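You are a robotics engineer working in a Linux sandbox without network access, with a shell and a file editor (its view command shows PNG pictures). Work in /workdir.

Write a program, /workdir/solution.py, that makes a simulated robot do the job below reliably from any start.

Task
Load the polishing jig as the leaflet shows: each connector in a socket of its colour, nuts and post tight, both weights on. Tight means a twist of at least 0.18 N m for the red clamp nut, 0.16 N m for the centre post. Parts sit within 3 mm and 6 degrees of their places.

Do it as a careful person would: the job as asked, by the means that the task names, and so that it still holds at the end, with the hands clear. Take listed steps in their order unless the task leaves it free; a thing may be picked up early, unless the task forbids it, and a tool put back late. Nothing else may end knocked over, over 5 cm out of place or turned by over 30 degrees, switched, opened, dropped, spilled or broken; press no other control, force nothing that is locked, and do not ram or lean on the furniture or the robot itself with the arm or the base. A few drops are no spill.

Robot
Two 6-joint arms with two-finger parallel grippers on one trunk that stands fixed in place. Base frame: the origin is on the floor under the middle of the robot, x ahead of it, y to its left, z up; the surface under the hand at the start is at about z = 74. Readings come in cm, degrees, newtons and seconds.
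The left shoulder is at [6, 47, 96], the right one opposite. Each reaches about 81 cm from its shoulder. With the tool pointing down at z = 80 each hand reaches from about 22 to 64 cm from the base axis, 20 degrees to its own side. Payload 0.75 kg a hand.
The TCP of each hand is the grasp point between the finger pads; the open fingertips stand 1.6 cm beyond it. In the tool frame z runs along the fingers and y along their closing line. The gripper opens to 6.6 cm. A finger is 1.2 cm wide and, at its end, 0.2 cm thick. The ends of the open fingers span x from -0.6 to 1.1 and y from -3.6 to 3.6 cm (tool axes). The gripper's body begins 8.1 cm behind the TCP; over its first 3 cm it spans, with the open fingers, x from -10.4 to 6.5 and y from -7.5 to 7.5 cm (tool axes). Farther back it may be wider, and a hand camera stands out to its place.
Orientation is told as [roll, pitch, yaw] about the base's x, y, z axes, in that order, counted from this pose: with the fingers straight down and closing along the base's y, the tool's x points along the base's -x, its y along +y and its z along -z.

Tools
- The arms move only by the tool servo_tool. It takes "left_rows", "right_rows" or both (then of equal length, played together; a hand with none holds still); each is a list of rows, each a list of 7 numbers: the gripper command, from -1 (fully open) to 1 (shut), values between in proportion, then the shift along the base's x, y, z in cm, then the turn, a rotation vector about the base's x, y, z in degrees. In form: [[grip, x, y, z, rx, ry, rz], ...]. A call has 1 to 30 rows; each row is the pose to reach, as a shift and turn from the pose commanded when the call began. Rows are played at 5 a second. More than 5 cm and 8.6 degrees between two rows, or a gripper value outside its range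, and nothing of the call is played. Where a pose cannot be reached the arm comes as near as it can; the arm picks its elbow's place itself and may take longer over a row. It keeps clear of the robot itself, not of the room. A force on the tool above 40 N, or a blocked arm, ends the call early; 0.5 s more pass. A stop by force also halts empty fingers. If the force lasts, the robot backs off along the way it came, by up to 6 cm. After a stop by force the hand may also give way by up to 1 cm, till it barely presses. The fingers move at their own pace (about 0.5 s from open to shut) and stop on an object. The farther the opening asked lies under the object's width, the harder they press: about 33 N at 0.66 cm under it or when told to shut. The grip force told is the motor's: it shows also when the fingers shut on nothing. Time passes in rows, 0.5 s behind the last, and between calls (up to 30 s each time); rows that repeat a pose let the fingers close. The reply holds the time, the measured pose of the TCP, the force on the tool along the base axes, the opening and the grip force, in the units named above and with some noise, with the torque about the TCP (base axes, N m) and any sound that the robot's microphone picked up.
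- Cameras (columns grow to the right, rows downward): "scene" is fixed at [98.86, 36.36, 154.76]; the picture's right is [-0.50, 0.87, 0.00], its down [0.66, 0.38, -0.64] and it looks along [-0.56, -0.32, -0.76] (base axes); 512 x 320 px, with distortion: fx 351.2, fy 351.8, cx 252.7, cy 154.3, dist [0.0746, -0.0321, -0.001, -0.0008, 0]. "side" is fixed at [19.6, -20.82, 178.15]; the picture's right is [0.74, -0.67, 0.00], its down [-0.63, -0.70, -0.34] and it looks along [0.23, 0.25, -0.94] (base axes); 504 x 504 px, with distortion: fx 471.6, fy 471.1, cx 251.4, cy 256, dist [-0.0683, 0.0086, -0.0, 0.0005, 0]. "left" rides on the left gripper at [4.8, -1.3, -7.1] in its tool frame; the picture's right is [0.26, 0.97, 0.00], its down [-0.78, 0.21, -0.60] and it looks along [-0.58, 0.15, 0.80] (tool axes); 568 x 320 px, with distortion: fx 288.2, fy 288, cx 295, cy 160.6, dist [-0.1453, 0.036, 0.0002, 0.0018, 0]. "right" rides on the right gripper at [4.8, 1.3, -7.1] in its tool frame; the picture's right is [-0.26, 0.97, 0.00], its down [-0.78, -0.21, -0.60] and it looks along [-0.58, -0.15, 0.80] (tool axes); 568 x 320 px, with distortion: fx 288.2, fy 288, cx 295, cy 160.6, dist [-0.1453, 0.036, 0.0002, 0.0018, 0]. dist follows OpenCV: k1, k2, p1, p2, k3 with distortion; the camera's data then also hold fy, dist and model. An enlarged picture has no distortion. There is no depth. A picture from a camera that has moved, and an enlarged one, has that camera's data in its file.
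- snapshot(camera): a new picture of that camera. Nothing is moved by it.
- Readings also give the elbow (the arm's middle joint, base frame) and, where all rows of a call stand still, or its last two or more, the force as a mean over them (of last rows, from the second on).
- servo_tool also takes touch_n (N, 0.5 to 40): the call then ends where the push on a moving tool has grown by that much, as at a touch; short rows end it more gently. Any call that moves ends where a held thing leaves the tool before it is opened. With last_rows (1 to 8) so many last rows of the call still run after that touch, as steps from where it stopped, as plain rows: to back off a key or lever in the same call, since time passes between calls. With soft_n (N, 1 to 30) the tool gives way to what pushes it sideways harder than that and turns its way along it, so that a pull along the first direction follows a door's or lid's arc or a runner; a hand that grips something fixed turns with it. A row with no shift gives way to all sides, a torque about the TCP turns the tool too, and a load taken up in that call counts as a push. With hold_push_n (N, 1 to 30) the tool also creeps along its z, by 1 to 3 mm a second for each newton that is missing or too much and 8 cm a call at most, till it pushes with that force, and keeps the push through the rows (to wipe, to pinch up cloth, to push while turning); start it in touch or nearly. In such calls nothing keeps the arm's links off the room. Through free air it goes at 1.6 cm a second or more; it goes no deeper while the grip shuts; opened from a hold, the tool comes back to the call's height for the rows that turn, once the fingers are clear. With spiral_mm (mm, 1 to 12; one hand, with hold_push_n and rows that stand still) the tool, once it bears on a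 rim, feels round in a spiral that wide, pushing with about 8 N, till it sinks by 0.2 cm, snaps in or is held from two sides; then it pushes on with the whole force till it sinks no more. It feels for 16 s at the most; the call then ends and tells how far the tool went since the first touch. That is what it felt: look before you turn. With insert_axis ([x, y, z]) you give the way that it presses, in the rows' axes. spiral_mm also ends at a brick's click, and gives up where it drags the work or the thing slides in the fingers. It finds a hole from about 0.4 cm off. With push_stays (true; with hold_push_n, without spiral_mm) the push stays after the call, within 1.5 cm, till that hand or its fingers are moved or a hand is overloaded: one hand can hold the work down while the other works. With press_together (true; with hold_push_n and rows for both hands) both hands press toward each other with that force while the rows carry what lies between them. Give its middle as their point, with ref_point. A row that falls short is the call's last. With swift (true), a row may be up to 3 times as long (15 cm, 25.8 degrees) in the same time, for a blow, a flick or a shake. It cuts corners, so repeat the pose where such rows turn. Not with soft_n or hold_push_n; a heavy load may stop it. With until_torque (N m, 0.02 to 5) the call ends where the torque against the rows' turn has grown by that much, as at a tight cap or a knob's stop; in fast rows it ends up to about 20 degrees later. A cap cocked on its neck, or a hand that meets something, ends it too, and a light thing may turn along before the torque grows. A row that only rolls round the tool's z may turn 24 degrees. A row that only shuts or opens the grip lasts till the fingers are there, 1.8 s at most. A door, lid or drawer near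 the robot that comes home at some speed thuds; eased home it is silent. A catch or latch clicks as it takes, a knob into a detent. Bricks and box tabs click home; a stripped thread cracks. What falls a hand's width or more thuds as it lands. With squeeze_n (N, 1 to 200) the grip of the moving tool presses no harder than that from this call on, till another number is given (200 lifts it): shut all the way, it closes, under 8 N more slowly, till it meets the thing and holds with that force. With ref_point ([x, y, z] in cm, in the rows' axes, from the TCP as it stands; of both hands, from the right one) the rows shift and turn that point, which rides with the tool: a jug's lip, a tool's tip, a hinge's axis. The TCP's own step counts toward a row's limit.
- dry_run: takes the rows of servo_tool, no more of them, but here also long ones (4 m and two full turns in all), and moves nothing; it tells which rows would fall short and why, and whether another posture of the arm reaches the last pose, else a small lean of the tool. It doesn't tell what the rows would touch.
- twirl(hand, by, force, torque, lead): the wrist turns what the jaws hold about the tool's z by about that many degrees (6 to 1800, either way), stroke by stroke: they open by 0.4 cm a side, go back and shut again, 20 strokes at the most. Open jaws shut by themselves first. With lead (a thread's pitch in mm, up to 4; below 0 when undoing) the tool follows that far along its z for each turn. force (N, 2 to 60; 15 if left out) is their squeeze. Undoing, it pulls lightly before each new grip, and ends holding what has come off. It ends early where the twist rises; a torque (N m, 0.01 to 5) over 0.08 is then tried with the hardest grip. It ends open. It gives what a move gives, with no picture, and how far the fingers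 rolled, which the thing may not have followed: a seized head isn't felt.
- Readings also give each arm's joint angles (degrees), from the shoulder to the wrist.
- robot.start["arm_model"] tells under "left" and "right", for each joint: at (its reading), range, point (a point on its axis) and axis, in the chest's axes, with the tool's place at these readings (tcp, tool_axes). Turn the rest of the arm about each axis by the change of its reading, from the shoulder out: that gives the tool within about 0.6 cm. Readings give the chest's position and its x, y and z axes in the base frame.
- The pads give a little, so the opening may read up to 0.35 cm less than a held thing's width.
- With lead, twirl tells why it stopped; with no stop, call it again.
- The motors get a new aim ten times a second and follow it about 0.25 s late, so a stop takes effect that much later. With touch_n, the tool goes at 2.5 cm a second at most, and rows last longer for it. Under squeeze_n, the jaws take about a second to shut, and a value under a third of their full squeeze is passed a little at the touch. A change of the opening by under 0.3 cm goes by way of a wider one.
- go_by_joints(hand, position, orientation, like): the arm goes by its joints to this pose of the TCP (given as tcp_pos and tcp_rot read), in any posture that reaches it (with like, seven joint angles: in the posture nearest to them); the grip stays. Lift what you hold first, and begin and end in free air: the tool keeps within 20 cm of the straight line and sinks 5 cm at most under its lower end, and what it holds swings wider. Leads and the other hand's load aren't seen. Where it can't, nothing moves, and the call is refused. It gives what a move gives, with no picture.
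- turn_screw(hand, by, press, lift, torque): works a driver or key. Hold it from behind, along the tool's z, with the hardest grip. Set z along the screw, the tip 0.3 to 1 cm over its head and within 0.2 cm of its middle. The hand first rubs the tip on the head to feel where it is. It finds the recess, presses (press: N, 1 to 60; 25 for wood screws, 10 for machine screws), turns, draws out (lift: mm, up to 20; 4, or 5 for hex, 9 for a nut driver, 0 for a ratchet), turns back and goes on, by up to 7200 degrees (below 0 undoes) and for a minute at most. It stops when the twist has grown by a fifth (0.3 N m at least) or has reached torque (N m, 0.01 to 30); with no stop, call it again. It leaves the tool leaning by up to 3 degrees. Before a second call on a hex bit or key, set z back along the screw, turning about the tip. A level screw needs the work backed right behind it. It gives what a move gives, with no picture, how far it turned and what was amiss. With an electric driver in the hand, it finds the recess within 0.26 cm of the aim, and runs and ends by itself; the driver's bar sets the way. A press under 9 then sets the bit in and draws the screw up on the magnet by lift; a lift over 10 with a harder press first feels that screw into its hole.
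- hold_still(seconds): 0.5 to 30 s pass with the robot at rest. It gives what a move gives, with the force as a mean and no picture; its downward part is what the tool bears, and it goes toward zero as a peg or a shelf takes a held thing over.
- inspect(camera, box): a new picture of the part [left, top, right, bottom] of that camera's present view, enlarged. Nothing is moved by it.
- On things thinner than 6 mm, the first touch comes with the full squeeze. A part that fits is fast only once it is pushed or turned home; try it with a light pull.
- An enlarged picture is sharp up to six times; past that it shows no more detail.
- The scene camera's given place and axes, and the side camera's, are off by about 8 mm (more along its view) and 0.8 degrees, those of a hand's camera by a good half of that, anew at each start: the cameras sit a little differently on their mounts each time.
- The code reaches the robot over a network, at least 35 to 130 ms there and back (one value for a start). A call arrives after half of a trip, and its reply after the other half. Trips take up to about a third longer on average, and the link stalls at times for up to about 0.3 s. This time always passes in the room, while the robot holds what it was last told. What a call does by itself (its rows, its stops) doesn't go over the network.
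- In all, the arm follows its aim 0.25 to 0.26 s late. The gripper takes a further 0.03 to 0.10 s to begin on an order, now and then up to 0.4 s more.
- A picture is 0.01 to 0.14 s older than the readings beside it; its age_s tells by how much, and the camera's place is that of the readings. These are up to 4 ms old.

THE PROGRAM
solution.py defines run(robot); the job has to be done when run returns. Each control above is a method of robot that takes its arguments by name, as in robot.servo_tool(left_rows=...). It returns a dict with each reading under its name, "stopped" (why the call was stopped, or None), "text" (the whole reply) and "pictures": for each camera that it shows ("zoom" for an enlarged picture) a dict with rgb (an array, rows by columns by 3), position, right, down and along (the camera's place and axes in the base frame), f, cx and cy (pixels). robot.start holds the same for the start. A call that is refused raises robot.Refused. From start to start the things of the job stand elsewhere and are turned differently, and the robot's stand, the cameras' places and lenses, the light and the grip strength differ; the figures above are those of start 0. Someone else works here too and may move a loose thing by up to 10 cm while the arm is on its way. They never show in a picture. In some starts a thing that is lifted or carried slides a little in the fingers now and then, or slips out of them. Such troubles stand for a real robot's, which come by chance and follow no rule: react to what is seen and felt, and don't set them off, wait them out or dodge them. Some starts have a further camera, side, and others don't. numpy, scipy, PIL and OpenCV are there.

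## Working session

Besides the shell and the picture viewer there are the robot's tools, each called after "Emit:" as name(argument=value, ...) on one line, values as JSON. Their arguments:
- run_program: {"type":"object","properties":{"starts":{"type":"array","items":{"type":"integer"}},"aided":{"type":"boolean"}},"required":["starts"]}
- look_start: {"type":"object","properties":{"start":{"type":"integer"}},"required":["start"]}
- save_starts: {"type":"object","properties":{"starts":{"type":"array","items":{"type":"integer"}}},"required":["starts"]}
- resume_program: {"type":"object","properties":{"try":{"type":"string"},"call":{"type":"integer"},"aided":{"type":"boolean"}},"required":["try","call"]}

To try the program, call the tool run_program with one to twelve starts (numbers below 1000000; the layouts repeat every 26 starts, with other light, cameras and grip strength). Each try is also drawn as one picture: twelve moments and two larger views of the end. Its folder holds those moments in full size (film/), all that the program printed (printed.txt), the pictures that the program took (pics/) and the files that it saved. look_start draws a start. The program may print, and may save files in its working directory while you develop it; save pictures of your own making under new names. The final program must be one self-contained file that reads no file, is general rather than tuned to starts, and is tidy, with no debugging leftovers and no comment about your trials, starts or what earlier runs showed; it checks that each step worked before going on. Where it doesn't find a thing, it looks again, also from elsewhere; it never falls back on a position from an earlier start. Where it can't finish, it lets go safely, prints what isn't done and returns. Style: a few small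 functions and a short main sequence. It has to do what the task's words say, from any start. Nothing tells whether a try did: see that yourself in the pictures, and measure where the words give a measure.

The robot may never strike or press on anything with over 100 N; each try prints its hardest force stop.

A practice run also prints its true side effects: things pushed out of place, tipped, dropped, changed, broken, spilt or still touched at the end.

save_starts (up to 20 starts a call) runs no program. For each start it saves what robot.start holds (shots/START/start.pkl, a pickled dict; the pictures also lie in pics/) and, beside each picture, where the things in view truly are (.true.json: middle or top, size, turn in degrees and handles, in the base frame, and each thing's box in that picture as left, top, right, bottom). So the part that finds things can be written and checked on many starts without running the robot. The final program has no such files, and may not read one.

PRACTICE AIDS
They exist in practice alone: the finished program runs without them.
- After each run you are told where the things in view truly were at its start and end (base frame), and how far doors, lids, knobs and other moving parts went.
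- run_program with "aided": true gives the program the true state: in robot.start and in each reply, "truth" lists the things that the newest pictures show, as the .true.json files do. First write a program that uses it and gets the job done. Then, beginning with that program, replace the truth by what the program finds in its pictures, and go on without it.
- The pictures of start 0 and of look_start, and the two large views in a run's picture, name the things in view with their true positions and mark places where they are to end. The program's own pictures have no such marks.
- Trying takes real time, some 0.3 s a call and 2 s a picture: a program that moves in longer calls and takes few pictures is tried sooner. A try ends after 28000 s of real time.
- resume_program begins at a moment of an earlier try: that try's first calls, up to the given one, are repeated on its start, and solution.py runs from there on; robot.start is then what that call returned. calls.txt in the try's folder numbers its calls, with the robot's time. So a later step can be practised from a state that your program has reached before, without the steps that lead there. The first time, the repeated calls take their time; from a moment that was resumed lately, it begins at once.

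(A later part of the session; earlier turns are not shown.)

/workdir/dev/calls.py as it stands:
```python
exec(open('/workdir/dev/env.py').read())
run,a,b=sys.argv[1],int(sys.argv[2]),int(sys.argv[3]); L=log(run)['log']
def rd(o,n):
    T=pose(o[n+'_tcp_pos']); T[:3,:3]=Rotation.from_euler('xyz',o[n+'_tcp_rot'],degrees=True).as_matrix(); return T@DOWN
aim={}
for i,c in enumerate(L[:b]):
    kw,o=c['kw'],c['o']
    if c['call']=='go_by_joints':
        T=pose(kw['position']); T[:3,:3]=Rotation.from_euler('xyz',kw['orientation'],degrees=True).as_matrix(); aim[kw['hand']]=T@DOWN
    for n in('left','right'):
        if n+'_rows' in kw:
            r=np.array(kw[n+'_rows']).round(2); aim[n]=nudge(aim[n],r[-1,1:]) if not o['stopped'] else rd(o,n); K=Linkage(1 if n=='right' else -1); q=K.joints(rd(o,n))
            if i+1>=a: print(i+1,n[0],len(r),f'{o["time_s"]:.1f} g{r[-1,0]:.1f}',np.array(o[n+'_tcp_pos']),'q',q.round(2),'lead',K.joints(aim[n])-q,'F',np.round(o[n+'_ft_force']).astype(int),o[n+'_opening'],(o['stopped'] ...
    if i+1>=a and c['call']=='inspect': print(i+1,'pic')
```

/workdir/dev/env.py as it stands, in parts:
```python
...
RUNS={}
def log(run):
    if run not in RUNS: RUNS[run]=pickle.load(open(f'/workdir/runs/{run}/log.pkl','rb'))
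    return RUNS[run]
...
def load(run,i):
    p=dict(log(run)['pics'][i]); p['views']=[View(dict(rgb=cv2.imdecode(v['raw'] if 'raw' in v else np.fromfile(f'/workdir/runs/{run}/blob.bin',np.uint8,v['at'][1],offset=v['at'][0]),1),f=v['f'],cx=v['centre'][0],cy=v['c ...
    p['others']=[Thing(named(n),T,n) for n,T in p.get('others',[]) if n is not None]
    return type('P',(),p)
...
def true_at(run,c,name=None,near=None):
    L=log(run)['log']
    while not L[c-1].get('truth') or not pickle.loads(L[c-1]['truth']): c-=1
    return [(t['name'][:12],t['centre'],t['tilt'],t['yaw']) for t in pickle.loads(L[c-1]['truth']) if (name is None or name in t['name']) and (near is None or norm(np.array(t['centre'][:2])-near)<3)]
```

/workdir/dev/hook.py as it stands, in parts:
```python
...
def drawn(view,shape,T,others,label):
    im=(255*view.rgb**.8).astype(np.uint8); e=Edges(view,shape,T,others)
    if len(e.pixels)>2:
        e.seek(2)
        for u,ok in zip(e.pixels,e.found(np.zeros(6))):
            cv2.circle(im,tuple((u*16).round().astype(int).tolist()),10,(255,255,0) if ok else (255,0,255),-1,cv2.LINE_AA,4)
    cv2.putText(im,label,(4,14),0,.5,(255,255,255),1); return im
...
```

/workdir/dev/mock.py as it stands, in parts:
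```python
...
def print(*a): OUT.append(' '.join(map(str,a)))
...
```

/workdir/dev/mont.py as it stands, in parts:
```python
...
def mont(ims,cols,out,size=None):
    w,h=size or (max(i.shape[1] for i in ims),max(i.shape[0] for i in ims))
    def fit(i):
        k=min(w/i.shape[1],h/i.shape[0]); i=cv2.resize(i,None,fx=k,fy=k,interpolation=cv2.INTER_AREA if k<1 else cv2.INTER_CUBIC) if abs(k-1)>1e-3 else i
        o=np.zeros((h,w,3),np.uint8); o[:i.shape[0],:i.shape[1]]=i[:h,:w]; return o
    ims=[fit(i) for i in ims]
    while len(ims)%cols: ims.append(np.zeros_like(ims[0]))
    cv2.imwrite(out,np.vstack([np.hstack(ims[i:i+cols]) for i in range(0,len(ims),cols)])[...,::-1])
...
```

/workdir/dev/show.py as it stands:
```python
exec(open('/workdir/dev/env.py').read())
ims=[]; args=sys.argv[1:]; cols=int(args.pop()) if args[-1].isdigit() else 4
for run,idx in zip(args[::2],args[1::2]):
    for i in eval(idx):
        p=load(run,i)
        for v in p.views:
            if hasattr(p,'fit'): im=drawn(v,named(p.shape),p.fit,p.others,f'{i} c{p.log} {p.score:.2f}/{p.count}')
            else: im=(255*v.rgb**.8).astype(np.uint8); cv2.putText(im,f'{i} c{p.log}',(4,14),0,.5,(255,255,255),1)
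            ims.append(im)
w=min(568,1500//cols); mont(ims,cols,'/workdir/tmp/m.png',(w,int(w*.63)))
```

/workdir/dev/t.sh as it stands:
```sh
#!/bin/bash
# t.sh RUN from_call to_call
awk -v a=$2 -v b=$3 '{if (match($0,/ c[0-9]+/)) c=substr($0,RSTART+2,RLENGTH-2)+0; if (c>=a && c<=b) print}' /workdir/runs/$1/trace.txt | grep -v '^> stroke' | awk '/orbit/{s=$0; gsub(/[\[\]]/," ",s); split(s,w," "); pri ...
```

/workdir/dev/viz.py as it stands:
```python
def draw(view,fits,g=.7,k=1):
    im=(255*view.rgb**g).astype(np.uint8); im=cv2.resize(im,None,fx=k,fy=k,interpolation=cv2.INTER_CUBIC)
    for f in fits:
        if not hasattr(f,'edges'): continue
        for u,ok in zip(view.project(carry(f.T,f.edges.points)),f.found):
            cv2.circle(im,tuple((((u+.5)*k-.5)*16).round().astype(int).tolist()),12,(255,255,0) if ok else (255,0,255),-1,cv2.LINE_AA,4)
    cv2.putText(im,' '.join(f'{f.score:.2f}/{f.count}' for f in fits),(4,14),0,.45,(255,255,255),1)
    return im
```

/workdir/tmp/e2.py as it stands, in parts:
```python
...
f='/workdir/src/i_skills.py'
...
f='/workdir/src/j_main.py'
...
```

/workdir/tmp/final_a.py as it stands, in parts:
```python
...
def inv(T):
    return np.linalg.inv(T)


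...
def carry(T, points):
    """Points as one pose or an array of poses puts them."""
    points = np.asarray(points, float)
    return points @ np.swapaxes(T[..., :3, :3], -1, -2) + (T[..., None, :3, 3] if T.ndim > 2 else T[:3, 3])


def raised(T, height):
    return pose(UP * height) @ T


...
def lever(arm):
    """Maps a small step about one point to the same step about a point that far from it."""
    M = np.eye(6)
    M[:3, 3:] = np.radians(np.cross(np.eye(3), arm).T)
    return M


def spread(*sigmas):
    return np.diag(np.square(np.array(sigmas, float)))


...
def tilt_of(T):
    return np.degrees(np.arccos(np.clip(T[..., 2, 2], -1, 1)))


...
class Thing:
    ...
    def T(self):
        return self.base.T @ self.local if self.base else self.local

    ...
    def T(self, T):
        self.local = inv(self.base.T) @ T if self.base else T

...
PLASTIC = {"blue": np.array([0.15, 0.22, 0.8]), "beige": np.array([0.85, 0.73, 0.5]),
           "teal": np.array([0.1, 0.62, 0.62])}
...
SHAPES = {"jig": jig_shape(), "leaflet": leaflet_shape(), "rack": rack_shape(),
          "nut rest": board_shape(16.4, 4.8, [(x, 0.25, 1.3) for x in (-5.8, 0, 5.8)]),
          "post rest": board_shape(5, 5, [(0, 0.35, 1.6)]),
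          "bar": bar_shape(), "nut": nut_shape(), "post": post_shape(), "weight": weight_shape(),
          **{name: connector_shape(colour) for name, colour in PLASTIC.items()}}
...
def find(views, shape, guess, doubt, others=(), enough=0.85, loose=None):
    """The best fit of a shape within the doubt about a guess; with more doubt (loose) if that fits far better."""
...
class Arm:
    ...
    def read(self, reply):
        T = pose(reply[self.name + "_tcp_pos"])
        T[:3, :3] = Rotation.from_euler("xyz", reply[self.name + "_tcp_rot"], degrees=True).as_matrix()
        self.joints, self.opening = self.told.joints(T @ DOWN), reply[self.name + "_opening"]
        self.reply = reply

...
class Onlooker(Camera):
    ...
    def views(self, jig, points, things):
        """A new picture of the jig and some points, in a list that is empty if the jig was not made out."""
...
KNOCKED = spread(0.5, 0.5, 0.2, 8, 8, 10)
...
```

```bash
cd /workdir && python3 dev/show.py 033_start119 '[163,165,166,206,219,221,222,226]' 4; cat > tmp/r1.py <<'E'
exec(open('/workdir/dev/env.py').read())
run='033_start119'
for c in (360,367,372,375,379,504,508,544,548,553,556,560):
    print(c,[t for t in true_at(run,c) if t[0].startswith(('connector','beige','teal')) and t[1][1]>10])
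E
python3 tmp/r1.py; python3 dev/calls.py 033_start119 543 552
```

```text
360 [('beige stub c', [57.6, 20.8, 76.9], 0, -121.0), ('teal stub co', [54.2, 22.8, 76.9], 0, -121.0), ('teal stub co', [55.7, 17.7, 76.9], 0, -121.0), ('connector ra', [54.0, 18.7, 74.7], 0, -121.0)]
367 [('beige stub c', [57.6, 20.8, 80.0], 0, -121.0), ('teal stub co', [54.3, 22.8, 76.9], 0, -122.0), ('teal stub co', [55.8, 17.7, 76.9], 0, -122.0), ('connector ra', [54.1, 18.7, 74.7], 0, -122.0)]
372 [('beige stub c', [57.6, 20.8, 76.9], 0, -121.0), ('teal stub co', [54.2, 22.8, 76.9], 0, -122.0), ('teal stub co', [55.8, 17.7, 76.9], 0, -121.0), ('connector ra', [54.1, 18.7, 74.7], 0, -121.0)]
375 [('beige stub c', [57.6, 20.8, 76.9], 0, -121.0), ('teal stub co', [54.2, 22.8, 76.9], 0, -122.0), ('teal stub co', [55.8, 17.7, 76.9], 0, -121.0), ('connector ra', [54.1, 18.7, 74.7], 0, -121.0)]
379 [('beige stub c', [57.6, 20.7, 80.2], 1, -121.0), ('teal stub co', [54.4, 22.8, 76.9], 0, -122.0), ('teal stub co', [55.8, 17.6, 76.9], 0, -122.0), ('connector ra', [54.1, 18.7, 74.7], 0, -122.0)]
504 [('beige stub c', [58.5, 20.3, 76.9], 0, -125.0), ('teal stub co', [55.3, 22.5, 76.9], 0, -125.0), ('teal stub co', [56.4, 17.3, 76.9], 0, -125.0), ('connector ra', [54.8, 18.5, 74.7], 0, -125.0)]
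508 [('beige stub c', [58.6, 20.3, 80.2], 1, -125.0), ('teal stub co', [55.4, 22.5, 76.9], 0, -126.0), ('teal stub co', [56.5, 17.2, 76.9], 0, -126.0), ('connector ra', [54.9, 18.4, 74.7], 0, -126.0)]
544 [('teal stub co', [55.4, 22.5, 76.9], 0, -126.0), ('teal stub co', [56.5, 17.2, 76.9], 0, -126.0), ('connector ra', [54.9, 18.4, 74.7], 0, -126.0)]
548 [('teal stub co', [55.5, 22.5, 79.9], 0, -126.0), ('teal stub co', [56.6, 17.2, 76.9], 0, -127.0), ('connector ra', [55.0, 18.4, 74.7], 0, -126.0)]
553 [('teal stub co', [55.4, 22.5, 76.9], 0, -126.0), ('teal stub co', [56.6, 17.2, 76.9], 0, -127.0), ('connector ra', [54.9, 18.4, 74.7], 0, -126.0)]
556 [('teal stub co', [55.4, 22.5, 76.9], 0, -126.0), ('teal stub co', [56.6, 17.2, 76.9], 0, -127.0), ('connector ra', [54.9, 18.4, 74.7], 0, -126.0)]
560 [('teal stub co', [55.6, 22.5, 79.9], 1, -126.0), ('teal stub co', [56.6, 17.2, 76.9], 0, -127.0), ('connector ra', [54.9, 18.4, 74.7], 0, -126.0)]
543 l 6 790.9 g0.5 [53.21 21.23 80.55] q [ 43.62  46.41  79.54 -53.15  60.52 115.02] lead [-0.28 -0.28 -0.98 -0.26 -0.24 -0.19] F [-5  4  2] 1.83 
544 pic
545 l 6 792.9 g0.5 [54.78 22.31 78.89] q [ 41.5   49.04  78.01 -54.41  58.38 114.98] lead [-0.17 -0.42 -0.41 -0.53 -0.43  0.2 ] F [-5  3  1] 1.83 
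546 l 2 794.1 g1.0 [54.83 22.28 78.91] q [ 41.51  49.11  77.87 -54.49  58.43 114.84] lead [-0.19 -0.49 -0.27 -0.45 -0.48  0.34] F [-3  3  2] 0.33 
547 l 6 795.9 g1.0 [54.9  22.35 81.86] q [ 41.42  45.57  78.34 -53.23  60.08 112.13] lead [-0.04 -2.65 -0.17  0.1   0.44 -0.49] F [ 6 -4 -4] 0.33 
548 pic
549 l 6 798.0 g1.0 [54.81 22.37 78.93] q [ 41.51  49.07  78.02 -54.71  58.54 115.02] lead [-0.15 -0.3  -0.83 -0.13 -0.2  -0.03] F [-5  4  2] 0.33 
550 l 2 799.2 g0.5 [54.8  22.31 78.91] q [ 41.51  49.06  77.97 -54.5   58.44 115.03] lead [-0.15 -0.29 -0.77 -0.34 -0.1  -0.03] F [-4  3  1] 1.83 
551 l 9 801.6 g0.5 [50.93 19.12 83.75] q [ 47.22  42.55  80.05 -51.    64.82 114.02] lead [ 0.08 -2.68  0.01 -0.04  0.27 -0.14] F [ 6 -4 -3] 1.83 
552 l 2 804.5 g0.5 [50.88 19.12 83.8 ] q [ 47.27  42.44  80.16 -50.98  64.85 114.04] lead [ 0.04 -2.56 -0.1  -0.05  0.24 -0.17] F [ 4 -4 -3] 1.83 
```

View /workdir/tmp/m.png

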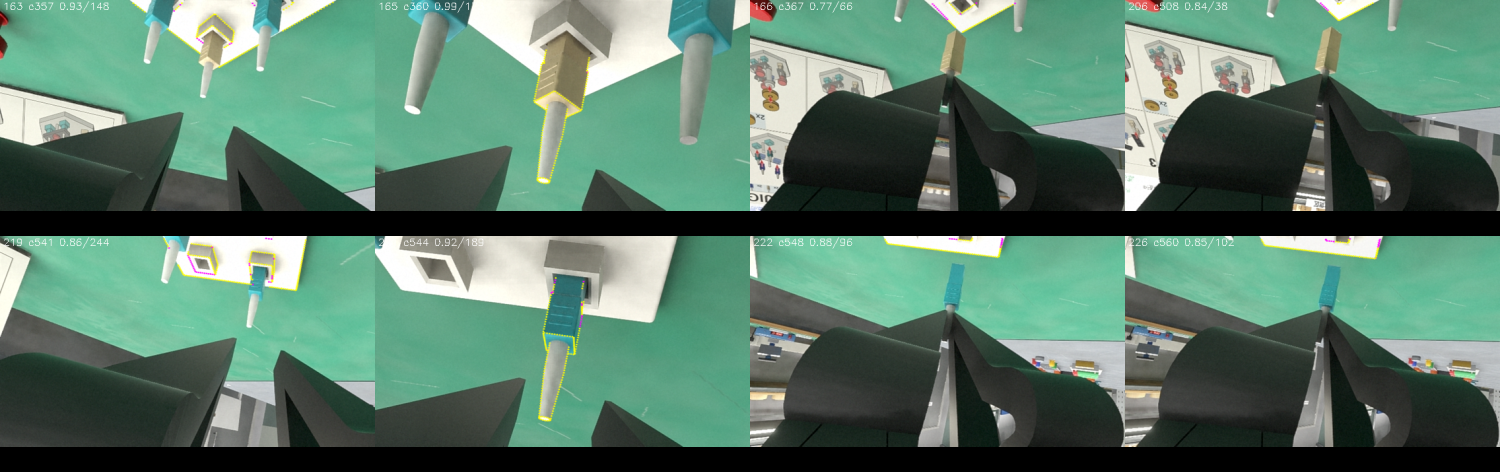

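```bash
cd /workdir && cat > tmp/r2.py <<'E'
exec(open('/workdir/dev/env.py').read())
import re
for d in sorted(glob.glob('/workdir/runs/0[23]*')):
    run=d.split('/')[-1]
    if not os.path.exists(d+'/log.pkl') or int(run[:3])<27: continue
    hits=[]
    for c,l in enumerate(log(run)['log']):
        if l.get('truth'):
            for t in pickle.loads(l['truth']) or []:
                if t['name']=='connector rack' and t['tilt']>2: hits.append((c+1,t['tilt'],t['centre'][2]))
    if hits: print(run,hits[:8],len(hits))
    RUNS.clear()
R=[]
for d in sorted(glob.glob('/workdir/runs/03[13]_*')):
    run=d.split('/')[-1]; P=log(run)['pics']
    for i,q in enumerate(P):
        if q.get('shape')=='rack' and 'fit' in q and P[i-1].get('shape') in PLASTIC and P[i-2].get('shape') in PLASTIC and P[i-3].get('shape')=='rack' and 'fit' in P[i-1] and q['log']>P[i-1]['log']+2 and q['log']<P[i-1]['log']+14 and P[i-1]['log']-P[i-2]['log']==2:
            p=load(run,i); f=find(p.views,SHAPES['rack'],p.guess,p.doubt,p.others); R.append((f.score,f.count,p.score,tilt_of(p.fit)))
    RUNS.clear()
R=np.array(R); print(len(R)); print(R[np.argsort(R[:,0])[:30]].T)
E
python3 tmp/r2.py
```

```text
030_start20 [(260, 13, 76.4)] 1
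131
[[  0.12   0.17   0.17   0.23   0.23   0.24   0.25   0.25   0.25   0.25   0.25   0.27   0.72   0.73   0.74   0.75   0.75   0.75   0.76   0.76   0.77   0.77   0.77   0.77   0.77   0.78   0.78   0.78
    0.78   0.78]
 [ 41.    47.    52.    62.    69.    62.    65.    73.    64.    72.    75.    55.   115.   113.   119.   118.   124.   132.   116.   105.   315.   115.   124.   116.   106.    99.   531.   142.
  525.    93.  ]
 [  0.84   0.74   0.77   0.8    0.74   0.74   0.81   0.76   0.75   0.72   0.77   0.74   0.86   0.86   0.85   0.86   0.96   0.91   0.95   0.88   0.77   0.95   0.94   0.94   0.88   0.92   0.78   0.78
    0.78   0.78]
 [  2.88   7.01   6.96   6.82   6.66   6.9    6.73   3.56   7.     6.62   6.65   6.81   8.13   8.05   8.1    7.96   7.7    7.42   7.9    8.11   0.36   7.81   7.88   7.94   8.2    8.15   0.2    0.67
    0.12   0.75]]
```

```bash
cd /workdir && dev/t.sh 030_start20 245 275 | cut -c1-160
```

```text
 #132 c247 jig* 0.94/534 [0.04 0.01 0.02 -0.02 -0.03 0.02]
 #133 c248 jig* 0.90/974 [-0.03 0.01 -0.05 0.05 0.02 -0.06]
 #134 c249 beige** 0.92/316 [0. -0.02 -0.02 0.08 -0.02 0.99]
 < gauge c249 -0.02
 < stands c249 True
CHECKPOINT s3 249
== a beige connector c249 tNone
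 < clearing_leg c249 None
 < next_leg c249 cpu 45
> pick c249 left beige az165 sl25 [58.9 18.94 74.65] tilt 0
 #135 c253 rack* 0.92/326 [0.04 -0.13 0.02 0.12 0.11 -0.11]
 #136 c254 beige* 0.85/200 [0.04 -0.06 -0.02 -0.74 -0.33 0.52]
 #137 c256 beige* 0.90/201 [-0.01 -0. -0.01 -0.07 -0.04 0.4 ]
 #138 c260 beige* 0.58/182 [0.18 -0.14 0.08 -1.6 -2.12 -2.27]
> insert c260 a beige connector az-74
 #139 c263 jig* 0.93/631 [-0.03 -0.03 -0.02 -0.03 0.06 0.04]
 #140 c265 jig* 0.95/610 [0.01 0.02 0. 0.06 -0.02 -0.02]
 #141 c266 beige* 0.86/141 [-0.22 -0.21 0.17 -0.88 -0.18 -6.32]
 #142 c267 jig* 0.90/959 [0.03 0.04 -0. -0.01 -0.03 -0.01]
 #143 c267 beige** 0.81/336 [0.08 0.04 -0.12 -0.17 0.8 -1.1 ]
```

```bash
cd /workdir && cat > tmp/r3.py <<'E'
exec(open('/workdir/dev/env.py').read())
def test(view,rackT,conn0,others,doubt):
    foot=conn0[:3,3]; sw=lever(rackT[:3,3]-foot)
    a=find([view],SHAPES['rack'],rackT,doubt,others)
    w=find([view],SHAPES['rack'],rackT,doubt,others,loose=KNOCKED)
    b=find([view],SHAPES['rack'],raised(rackT,2.7),sw@spread(.2,.2,.3,10,10,4)@sw.T,others)
    rise=lambda f:(carry(f.T@inv(rackT),foot)-foot)[2]
    return [a.score,a.count,w.score,w.count,tilt_of(w.T),rise(w),b.score,b.count,tilt_of(b.T),rise(b)],(a,w,b)
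run='030_start20'; r,c,f=load(run,135),load(run,137),load(run,138)
oth=[t for t in f.others if t.kind!='rack']
o,fits=test(f.views[0],r.fit,c.fit,oth,r.doubt); print(np.array(o))
ims=[drawn(f.views[0],SHAPES['rack'],x.T,oth,'') for x in fits]; mont(ims,3,'/workdir/tmp/m.png',(520,330))
R=[]
for d in sorted(glob.glob('/workdir/runs/03[13]_*')):
    run=d.split('/')[-1]; P=log(run)['pics']
    for i,q in enumerate(P):
        if q.get('shape')=='rack' and 'fit' in q and P[i-1].get('shape') in PLASTIC and P[i-2].get('shape') in PLASTIC and P[i-3].get('shape')=='rack' and 'fit' in P[i-1] and q['log']>P[i-1]['log']+2 and q['log']<P[i-1]['log']+14 and P[i-1]['log']-P[i-2]['log']==2:
            p=load(run,i); R.append(test(p.views[0],p.guess,P[i-1]['fit'],p.others,p.doubt)[0])
    RUNS.clear()
R=np.array(R); print(len(R)); print(np.percentile(R,[0,5,50,95,100],axis=0)); print(R[np.argsort(-R[:,6])[:12]])
E
OMP_NUM_THREADS=1 python3 tmp/r3.py
```

```text
[  0.38 111.     0.38 111.     0.24   0.01   0.84 252.    12.67   2.66]
131
[[  0.12  41.     0.72  38.     0.01  -0.32   0.08 127.     0.52   1.04]
 [  0.25  63.     0.76  54.     0.09  -0.05   0.11 174.5    3.79   1.42]
 [  0.87 315.     0.88 315.     0.3    0.     0.3  404.    15.76   2.27]
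 [  0.96 537.5    0.96 537.5    7.95   0.47   0.4  640.5   25.93   2.97]
 [  0.98 617.     0.98 617.     8.2    0.52   0.45 687.    34.07   3.47]]
[[  0.74 119.     0.85 102.     8.1    0.21   0.45 200.    24.48   1.4 ]
 [  0.75 118.     0.86 101.     7.96   0.35   0.44 195.    23.79   1.48]
 [  0.77 116.     0.94  90.     7.94  -0.31   0.44 195.    24.37   1.46]
 [  0.85 273.     0.85 273.     0.55  -0.04   0.42 343.    18.24   1.04]
 [  0.77 106.     0.88  96.     8.2    0.25   0.42 127.    15.4    1.25]
 [  0.87 516.     0.87 516.     0.42  -0.02   0.41 572.    19.63   2.65]
 [  0.86 237.     0.86 237.     0.61  -0.05   0.4  313.    19.06   1.37]
 [  0.92 542.     0.92 542.     0.19   0.03   0.39 593.    12.7    1.45]
 [  0.87 423.     0.87 423.     0.01   0.     0.39 408.     9.17   1.59]
 [  0.84 412.     0.84 412.     0.2    0.     0.39 391.    19.65   2.2 ]
 [  0.96 388.     0.96 388.     0.18   0.     0.39 429.    17.98   1.97]
 [  0.92 239.     0.92 239.     0.42   0.03   0.39 246.    10.14   1.63]]
```

View /workdir/tmp/m.png

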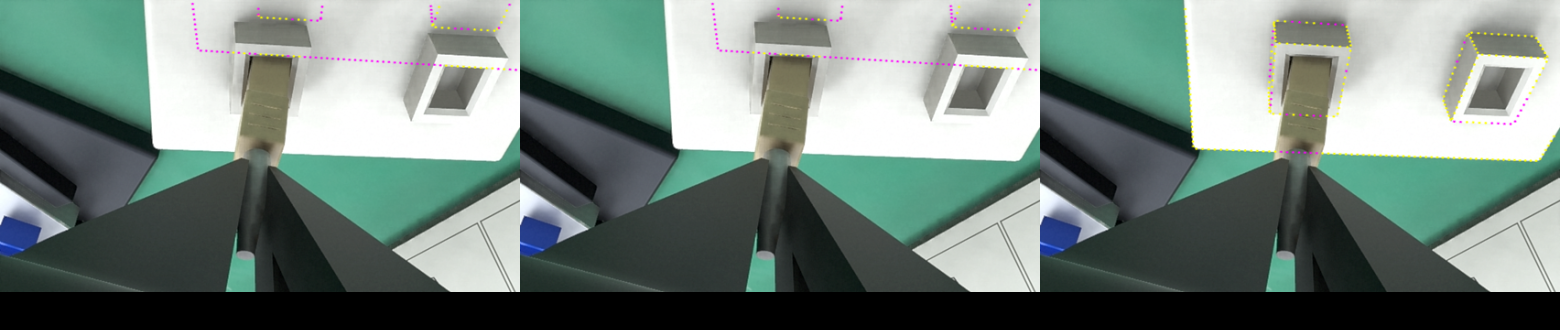

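```bash
cd /workdir && dev/t.sh 033_start114 1008 1100 | cut -c1-170 | head -40;  dev/t.sh 033_start118 205 260 | cut -c1-150 | head -50; python3 dev/show.py 033_start114 '[411,412,413]' 033_start118 '[123,124,125,128,130,134,139]' 4
```

```text
 < sink c1008 [0.1 -0.1 0.04 0.12 0.75 0.21]
 #409 c1011 jig* 0.93/522 [-0.01 -0.01 0.05 0.04 -0.01 0.03]
 #410 c1012 jig* 0.94/911 [0. 0.03 -0.03 -0.02 0.02 -0.04]
 #411 c1013 beige** 0.90/340 [0. 0.01 0.02 -0.08 -0.07 0.18]
 < gauge c1013 0.02
 < stands c1013 True
CHECKPOINT s3 1013
== a beige connector c1013 tNone
 < clearing_leg c1013 None
 < next_leg c1013 cpu 119
> pick c1013 left beige az150 sl15 [46.92 4.82 77.35] tilt 15
 #412 c1016 beige* 0.43/268 [-0.33 -0.17 -0.02 -0.61 -0.15 -3.94]
 #413 c1018 beige* 0.32/262 [-0. 0.09 0. -0.15 0. 0.01]
Trouble with a beige connector: the part is not where it was.
> recover c1018 
> survey c1024 []
> survey c1024 []
> survey c1024 ['beige']
 #414 overview left [25.02 19.96 105.95]
 #415 c1029 rack* 0.73/828 [-0.04 -0.01 0.04 0.01 -0.18 -0.01]
 #416 overview left [40. 10. 105.93]
 #417 c1033 rack* 0.93/820 [0.11 -0.03 0. -0.25 0.28 0.09]
 #418 c1035 beige* 0.43/122 [-0.27 0.16 0.07 -4.54 -16.93 36.77]
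 #419 c1035 beige* 0.33/174 [-0.52 0.24 -0.05 -0.1 -0.13 -7.87]
 #420 c1035 beige* 0.51/79 [-0.44 0.35 -0.1 2.14 -12.35 36.76]
 #421 c1035 beige* 0.43/198 [-0.65 0.25 -0.01 3.03 -2.05 -8.44]
 #422 c1035 beige* 0.30/213 [-0.37 0.29 -0.04 0.02 -0.01 -3.89]
 #423 c1035 beige* 0.21/213 [-0.32 0.32 -0.01 0.02 -0.01 -0.35]
 #424 c1035 beige* 0.35/225 [-0.03 0.03 -0.01 8.59 14.64 -53.01]
 #425 c1035 beige* 0.23/212 [-0.17 0.32 -0.02 -0.02 0.01 -7.47]
 #426 overview left [30.05 44.89 106.08]
 #427 c1039 rack* 0.78/868 [-0.01 0.2 0.02 0.43 -0.26 0.03]
 #428 overview left [45.03 25.03 106.02]
 #429 overview left [25.08 55.03 106.04]
 #430 c1047 rack* 0.75/860 [-0.03 0.14 -0.02 0.16 -0.15 0.12]
 #431 overview left [40.12 30.01 105.9 ]
 #432 overview left [25.07 4.81 105.93]
 #433 c1054 rack* 0.74/862 [-0.08 -0.36 0.02 -0.39 0.13 -0.17]
 #434 overview right [25.07 -20.15 105.91]
 #435 c1061 rack* 0.00/0 [0. 0. 0. 0. 0. 0.]
 < peck c205 [-0.11 0.03 -0.39 0.06 0.2 0.23]
 #115 c206 blue* 0.84/149 [0.13 -0.14 -0. -2.14 -1.99 5.42]
 #116 c207 jig* 0.88/1024 [0. -0.02 0.03 -0.06 0.04 0.02]
 #117 c207 blue** 0.82/267 [-0.05 0.15 -0.01 2.19 0.72 -1.7 ]
 < miss_of c207 [0.03 0.67]
 < sink c212 [0.1 -0.09 0.02 -0.4 -2.41 1.55]
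 #118 c215 jig* 0.97/729 [-0.04 -0. -0.01 0.05 0.02 0.02]
 #119 c216 jig* 0.90/1026 [0.05 0.04 -0.02 -0.09 -0. -0.03]
 #120 c217 blue** 0.88/345 [0.04 -0.02 0.01 0.07 -0.1 0.04]
 < gauge c217 0.01
 < stands c217 True
CHECKPOINT s2 217
== a beige connector c217 tNone
 < clearing_leg c217 None
 < next_leg c217 cpu 40
> pick c217 left beige az165 sl20 [42.7 21.01 74.63] tilt 0
 #121 c220 rack* 0.94/321 [0.03 0.02 0. 0.28 -0.11 0.06]
 #122 c221 beige* 0.86/202 [-0.01 -0.06 -0.02 -0.53 0.11 0.3 ]
 #123 c223 beige* 0.86/207 [-0.01 -0.04 -0.01 -0.16 0.21 -0.09]
 #124 c227 rack* 0.95/255 [-0.02 -0.04 0. -0.03 0.18 -0.32]
 #125 c228 beige* 0.86/185 [0.08 -0.04 0.05 -0.94 -1.01 0.82]
> insert c228 a beige connector az-111
 #126 c231 jig* 0.90/707 [0.04 0.01 -0.01 -0.07 -0.04 0.02]
 #127 c233 jig* 0.96/495 [-0.02 0.02 0. -0.05 -0.03 -0.08]
 #128 c234 beige* 0.44/167 [-0.05 0.1 0.02 1.25 0.73 -3.07]
 #129 c235 jig* 0.89/1004 [-0.01 -0.05 0.03 0.09 0.05 0.04]
 #130 c235 beige** 0.51/281 [0.14 0.18 -0.07 1.95 -0.2 -3.34]
 < peck c239 [-0.08 0.09 -0.01 0.25 0.2 0.08]
 #131 c240 beige* 0.64/133 [-0.09 0.13 0.03 1.07 0.77 -0.95]
 #132 c241 jig* 0.89/994 [-0.01 -0.03 0.02 0.04 -0.02 0. ]
 #133 c241 beige** 0.67/243 [0.19 0.12 0.03 1.58 -2.71 -0.01]
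 < miss_of c241 [0.36 1.14]
 #134 c243 beige* 0.44/119 [-0.04 -0.17 -0.02 -3.26 -0.07 -0.11]
 #135 c244 jig* 0.89/1011 [0. 0.03 -0.01 -0.01 0. 0.01]
 #136 c244 beige** 0.55/254 [-0.07 -0.19 -0.07 -3.96 1.17 0.11]
 < peck c250 [-0.02 0.06 -0.03 0.38 0.19 -0.05]
 #137 c251 beige* 0.50/94 [0. 0.05 0. 1.06 0.27 -1.43]
 #138 c252 jig* 0.88/992 [-0. -0.03 0.01 0.01 -0.01 -0.01]
 #139 c252 beige** 0.51/240 [0.12 0.29 0.02 6.18 -2.54 0.36]
 < miss_of c252 [0.4 1.11]
 #140 c254 beige* 0.47/128 [0.16 -0.21 -0.03 -4.58 -3.26 -1.23]
 #141 c255 jig* 0.89/1010 [0. 0.03 -0.01 -0.01 0.02 0.01]
 #142 c255 beige** 0.51/258 [-0.29 -0.18 -0.01 -3.6 5.8 0.21]
 < peck c260 [-0.06 -0.08 -0.03 0.2 0.23 0.17]
```

View /workdir/tmp/m.png

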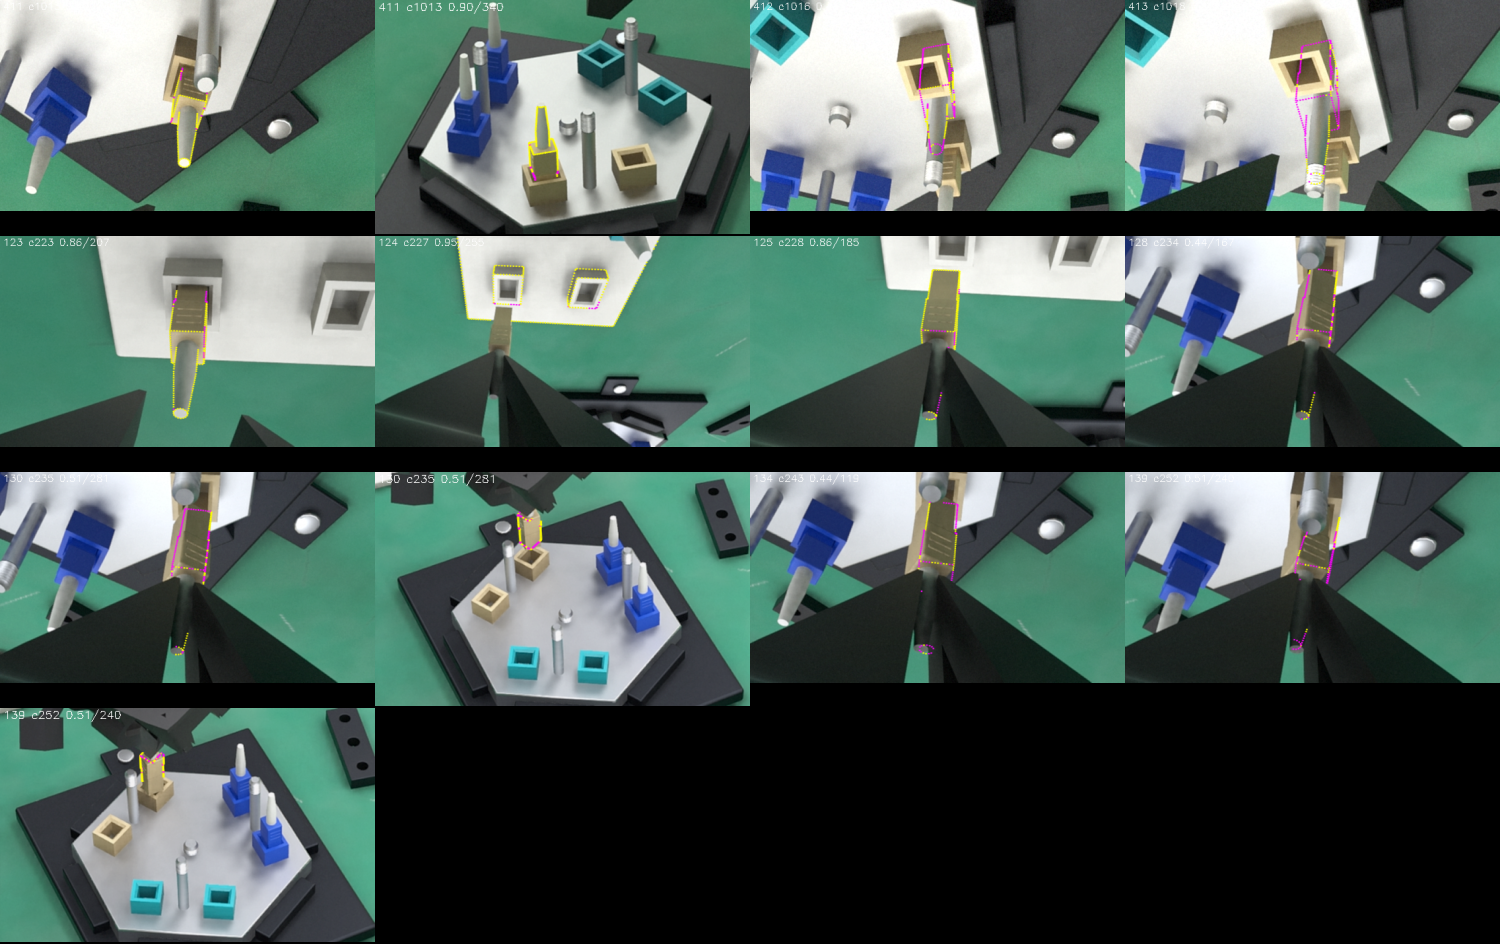

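```bash
cd /workdir && cp tmp/final_a.py solution.py && ls -la src && wc -l src/*.py && cat mk.sh && cat src/e_eye.py
```

```text
total 116
drwxr-xr-x  2 agent agent  4096 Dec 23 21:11 .
drwxr-xr-x 10 agent agent  4096 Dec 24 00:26 ..
-rw-r--r--  1 agent agent  8021 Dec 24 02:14 a_geo.py
-rw-r--r--  1 agent agent  5815 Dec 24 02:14 b_models.py
-rw-r--r--  1 agent agent 10763 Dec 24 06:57 c_vision.py
-rw-r--r--  1 agent agent  8677 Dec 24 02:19 d_arm.py
-rw-r--r--  1 agent agent  8563 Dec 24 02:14 e_eye.py
-rw-r--r--  1 agent agent 11283 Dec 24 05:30 f_plan.py
-rw-r--r--  1 agent agent  3939 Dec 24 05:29 g_move.py
-rw-r--r--  1 agent agent 15190 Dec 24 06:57 h_survey.py
-rw-r--r--  1 agent agent 14467 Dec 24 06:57 i_skills.py
-rw-r--r--  1 agent agent  5032 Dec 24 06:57 j_main.py
  208 src/a_geo.py
  122 src/b_models.py
  196 src/c_vision.py
  164 src/d_arm.py
  167 src/e_eye.py
  208 src/f_plan.py
   96 src/g_move.py
  279 src/h_survey.py
  335 src/i_skills.py
  124 src/j_main.py
 1899 total
#!/bin/bash
cat src/*.py dev/hook.py "$@" > solution.py; python3 -m py_compile solution.py


# ---------------------------------------------------------------- looking

class Camera:
    """Takes enlarged pictures of whatever lies around given points."""

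    def __init__(self, robot, name):
        self.robot, self.name = robot, name
        first = robot.start["pictures"][name]
        self.lens = np.array([[first["f"], 0, first["cx"]], [0, first.get("fy", first["f"]), first["cy"]], [0, 0, 1]])
        self.dist, self.size = np.array(first.get("dist", np.zeros(5)), float), np.array(first["rgb"].shape[1::-1])
        self.T = camera_pose(first)

    def pixels(self, points, T):
        local = carry(inv(T), points)
        flat = np.clip(local[:, :2] / np.maximum(local[:, 2:], 0.5), -1.3, 1.3)
        return cv2.projectPoints(np.insert(flat, 2, 1, axis=1), np.zeros(3), np.zeros(3), self.lens, self.dist)[0][:, 0]

    def shows(self, points, T):
        """The share of the points that a picture from the camera pose T would hold."""
        pixels = self.pixels(points, T)
        return ((pixels > 8) & (pixels < self.size - 8)).all(axis=1).mean()

    def take(self, T, points=None, margin=0.0):
        """A picture of the points, with a margin in cm, or of everything."""
        low, high = np.zeros(2), self.size
        if points is not None:
            pixels = self.pixels(points, T)
            border = margin * self.lens[0, 0] / norm(points.mean(axis=0) - T[:3, 3])
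            low = np.clip(pixels.min(axis=0) - border, 0, self.size - 40)
            high = np.clip(pixels.max(axis=0) + border, low + 40, self.size)
        return self.robot.inspect(camera=self.name, box=[int(n) for n in (*low, *high)])["pictures"]["zoom"]


class Onlooker(Camera):
    """The fixed scene camera. It takes its bearings from the jig in each picture."""

    def __init__(self, robot):
        super().__init__(robot, "scene")
        self.doubt = spread(1.5, 1.5, 0.7, 0.8, 0.8, 2.5)

    def view(self, points, margin=0.0):
        return View(self.take(self.T, points, margin), self.T)

    def body(self):
        return []

    def unsure(self, T):
        return spread(0.3, 0.3, 0.3, 0.5, 0.5, 0.5)

    def views(self, jig, points, things):
        """A new picture of the jig and some points, in a list that is empty if the jig was not made out."""
        view = self.view(np.r_[points, carry(jig.T, jig.shape.edges[:, :3])], 0.3 + 2 * self.doubt[0, 0] ** 0.5)
        fit = find([view], jig.shape, jig.T, self.doubt, [thing for thing in things if thing is not jig], 0.8)
        if fit.score < 0.6 or fit.count < 100:
            return []
        view.T = self.T = jig.T @ inv(fit.T) @ self.T
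        self.doubt = spread(0.15, 0.15, 0.1, 0.2, 0.2, 0.6)
        return [view]


class Hand(Arm):
    """An arm with its camera, which teaches it its own errors."""

    def __init__(self, robot, name, onlooker):
        super().__init__(robot, name)
        self.camera, self.onlooker = Camera(robot, name), onlooker
        self.mount = self.told_mount = inv(self.tool) @ self.camera.T
        self.mounts, self.lessons = [self.told_mount], []
        self.doubt = spread(*Linkage.SIGMAS)
        self.hold, self.width = np.eye(4), 0.0

    def view(self, points=None, margin=0.0):
        """A new picture. The camera's given pose tells the joints of that moment."""
        picture = self.camera.take(self.tool @ self.mount, points, margin)
        self.camera.T = camera_pose(picture)
        self.mounts.append(inv(self.told.tool(self.joints)) @ self.camera.T)
        self.told_mount = nudge(self.told_mount, np.median(gap(np.array(self.mounts), self.told_mount), axis=0))
        self.joints = self.told.joints(self.camera.T @ inv(self.told_mount))
        return View(picture, self.tool @ self.mount)

    def body(self):
        """The fingers, their load and the palm, as things that may hide or hit others."""
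        load = [Thing(self.held.shape, self.tool @ self.hold)] if self.held else []
        return [Thing(jaws(round(self.opening, 2)), self.tool), *load, Thing(self.palm, self.tool)]

    def find_mount(self):
        """Where the camera truly sits, from how it sees the open fingers. Tells whether they were found."""
        shape, tool = jaws(round(self.opening, 2)), self.tool
        view = self.view(carry(tool, shape.edges[:, :3]), 1.5)
        swing = lever(tool[:3, 3] - view.T[:3, 3])
        fit = find([view], shape, self.tool, swing @ spread(0.5, 0.5, 0.6, 0.5, 0.5, 0.5) @ swing.T, enough=1)
        if fit.score > 0.92:
            self.mount = inv(fit.T) @ view.T
        return fit.score > 0.92

    def unsure(self, T):
        """The doubt that the linkage's errors leave about a thing that is seen at T."""
        moved = np.array([Linkage(self.side, self.true.errors + e).tool(self.joints) for e in 0.01 * np.eye(20)])
        slopes = lever(T[:3, 3] - self.tool[:3, 3]) @ gap(moved, self.tool).T / 0.01
        return 2 * slopes @ self.doubt @ slopes.T + spread(0.06, 0.06, 0.06, 0.15, 0.15, 0.15)

    def sight(self, thing, doubt, things, loose=None, views=()):
        """Fit a thing, whose pose has that doubt, to a new picture and any further views."""
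        view = self.view(carry(thing.T, thing.shape.edges[:, :3]), 0.7 + 2.5 * np.sqrt(doubt.diagonal()[:3].max()))
        others = [other for other in self.body() + things if other not in (thing, self.held)]
        return find([view, *views], thing.shape, thing.T, doubt, others, loose=loose)

    def spot(self, thing, doubt, things, loose=None):
        """Correct a thing's pose from a new picture. Tells whether it was there."""
        fit = self.sight(thing, doubt, things, loose)
        if fit.score > 0.4:
            thing.T = fit.T
        return fit.score > 0.4

    def learn(self, fit, jig):
        """Keep this look at the jig as a lesson."""
        trust = inv(fit.doubt + spread(0.02, 0.02, 0.02, 0.05, 0.05, 0.05))
        self.lessons.append((self.camera.T, inv(self.tool) @ fit.T, trust))
        self.refit(jig)

    def refit(self, jig):
        """Fit the linkage's errors to all lessons."""
        cameras, seen, trust = map(np.array, zip(*self.lessons))
        joints, errors = self.told.joints(cameras @ inv(self.told_mount)), self.true.errors
        prior = inv(spread(*Linkage.SIGMAS))
        for turn in range(5):
            misses = np.array([gap(Linkage(self.side, errors + e).tool(joints) @ seen, jig.T)
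                               for e in 0.01 * np.eye(21, 20)])
            slopes, miss = (misses[:20] - misses[20]) / 0.01, misses[20]
            weights = trust / (1 + (turn > 1) * np.einsum("ni,nij,nj->n", miss, trust, miss) / 25)[:, None, None]
            pull = np.einsum("kni,nij->knj", slopes, weights).reshape(20, -1)
            self.doubt = inv(pull @ slopes.reshape(20, -1).T + prior)
            errors = errors - self.doubt @ (pull @ miss.ravel() + prior @ errors)
        self.true = Linkage(self.side, errors)

    def holds(self):
        """Whether the fingers stand as far apart as the load is wide."""
        return abs(self.opening - self.width + 0.12) < 0.2

    def take(self, part):
        """Count a part as the load, which the shut fingers have centred between them."""
        part.rest_on(None)
        self.held, self.hold = part, inv(self.tool) @ part.T
        self.hold[1, 3] -= carry(self.hold, GRIPS[part.kind].point)[1]

    def slip(self, *sigmas):
        """The doubt about the load's pose if it may have slid along and turned about the fingertips' axes so far."""
        axes = lever(self.tool[:3, :3] @ (self.hold[:3, 3] - TIP)) @ np.kron(np.eye(2), self.tool[:3, :3])
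        return axes @ spread(*sigmas) @ axes.T

    def feel(self, things, jig=None):
        """Correct how the load sits in the fingers from a picture of it, and over the jig from the onlooker's too."""
        part = self.held
        if not self.holds():
            raise Trouble("it slipped out")
        points = carry(self.tool @ self.hold, part.shape.edges[:, :3])
        view, firm = self.view(points, 0.8), self.slip(0.06, 0.04, 0.06, 1.5, 1.5, 1.5)
        part.T, others = self.tool @ self.hold, self.body()[::2] + [thing for thing in things if thing is not part]
        fit = find([view], part.shape, part.T, firm, others, 0.7, self.slip(0.3, 0.1, 0.3, 3, 8, 4))
        if fit.score > 0.45:
            part.T = fit.T
        if jig:
            fit = Fit([view, *self.onlooker.views(jig, points, [*others, part])], part.shape, part.T, firm, others)
            part.T = fit.T if fit.score > 0.45 else part.T
        self.hold = inv(self.tool) @ part.T
```

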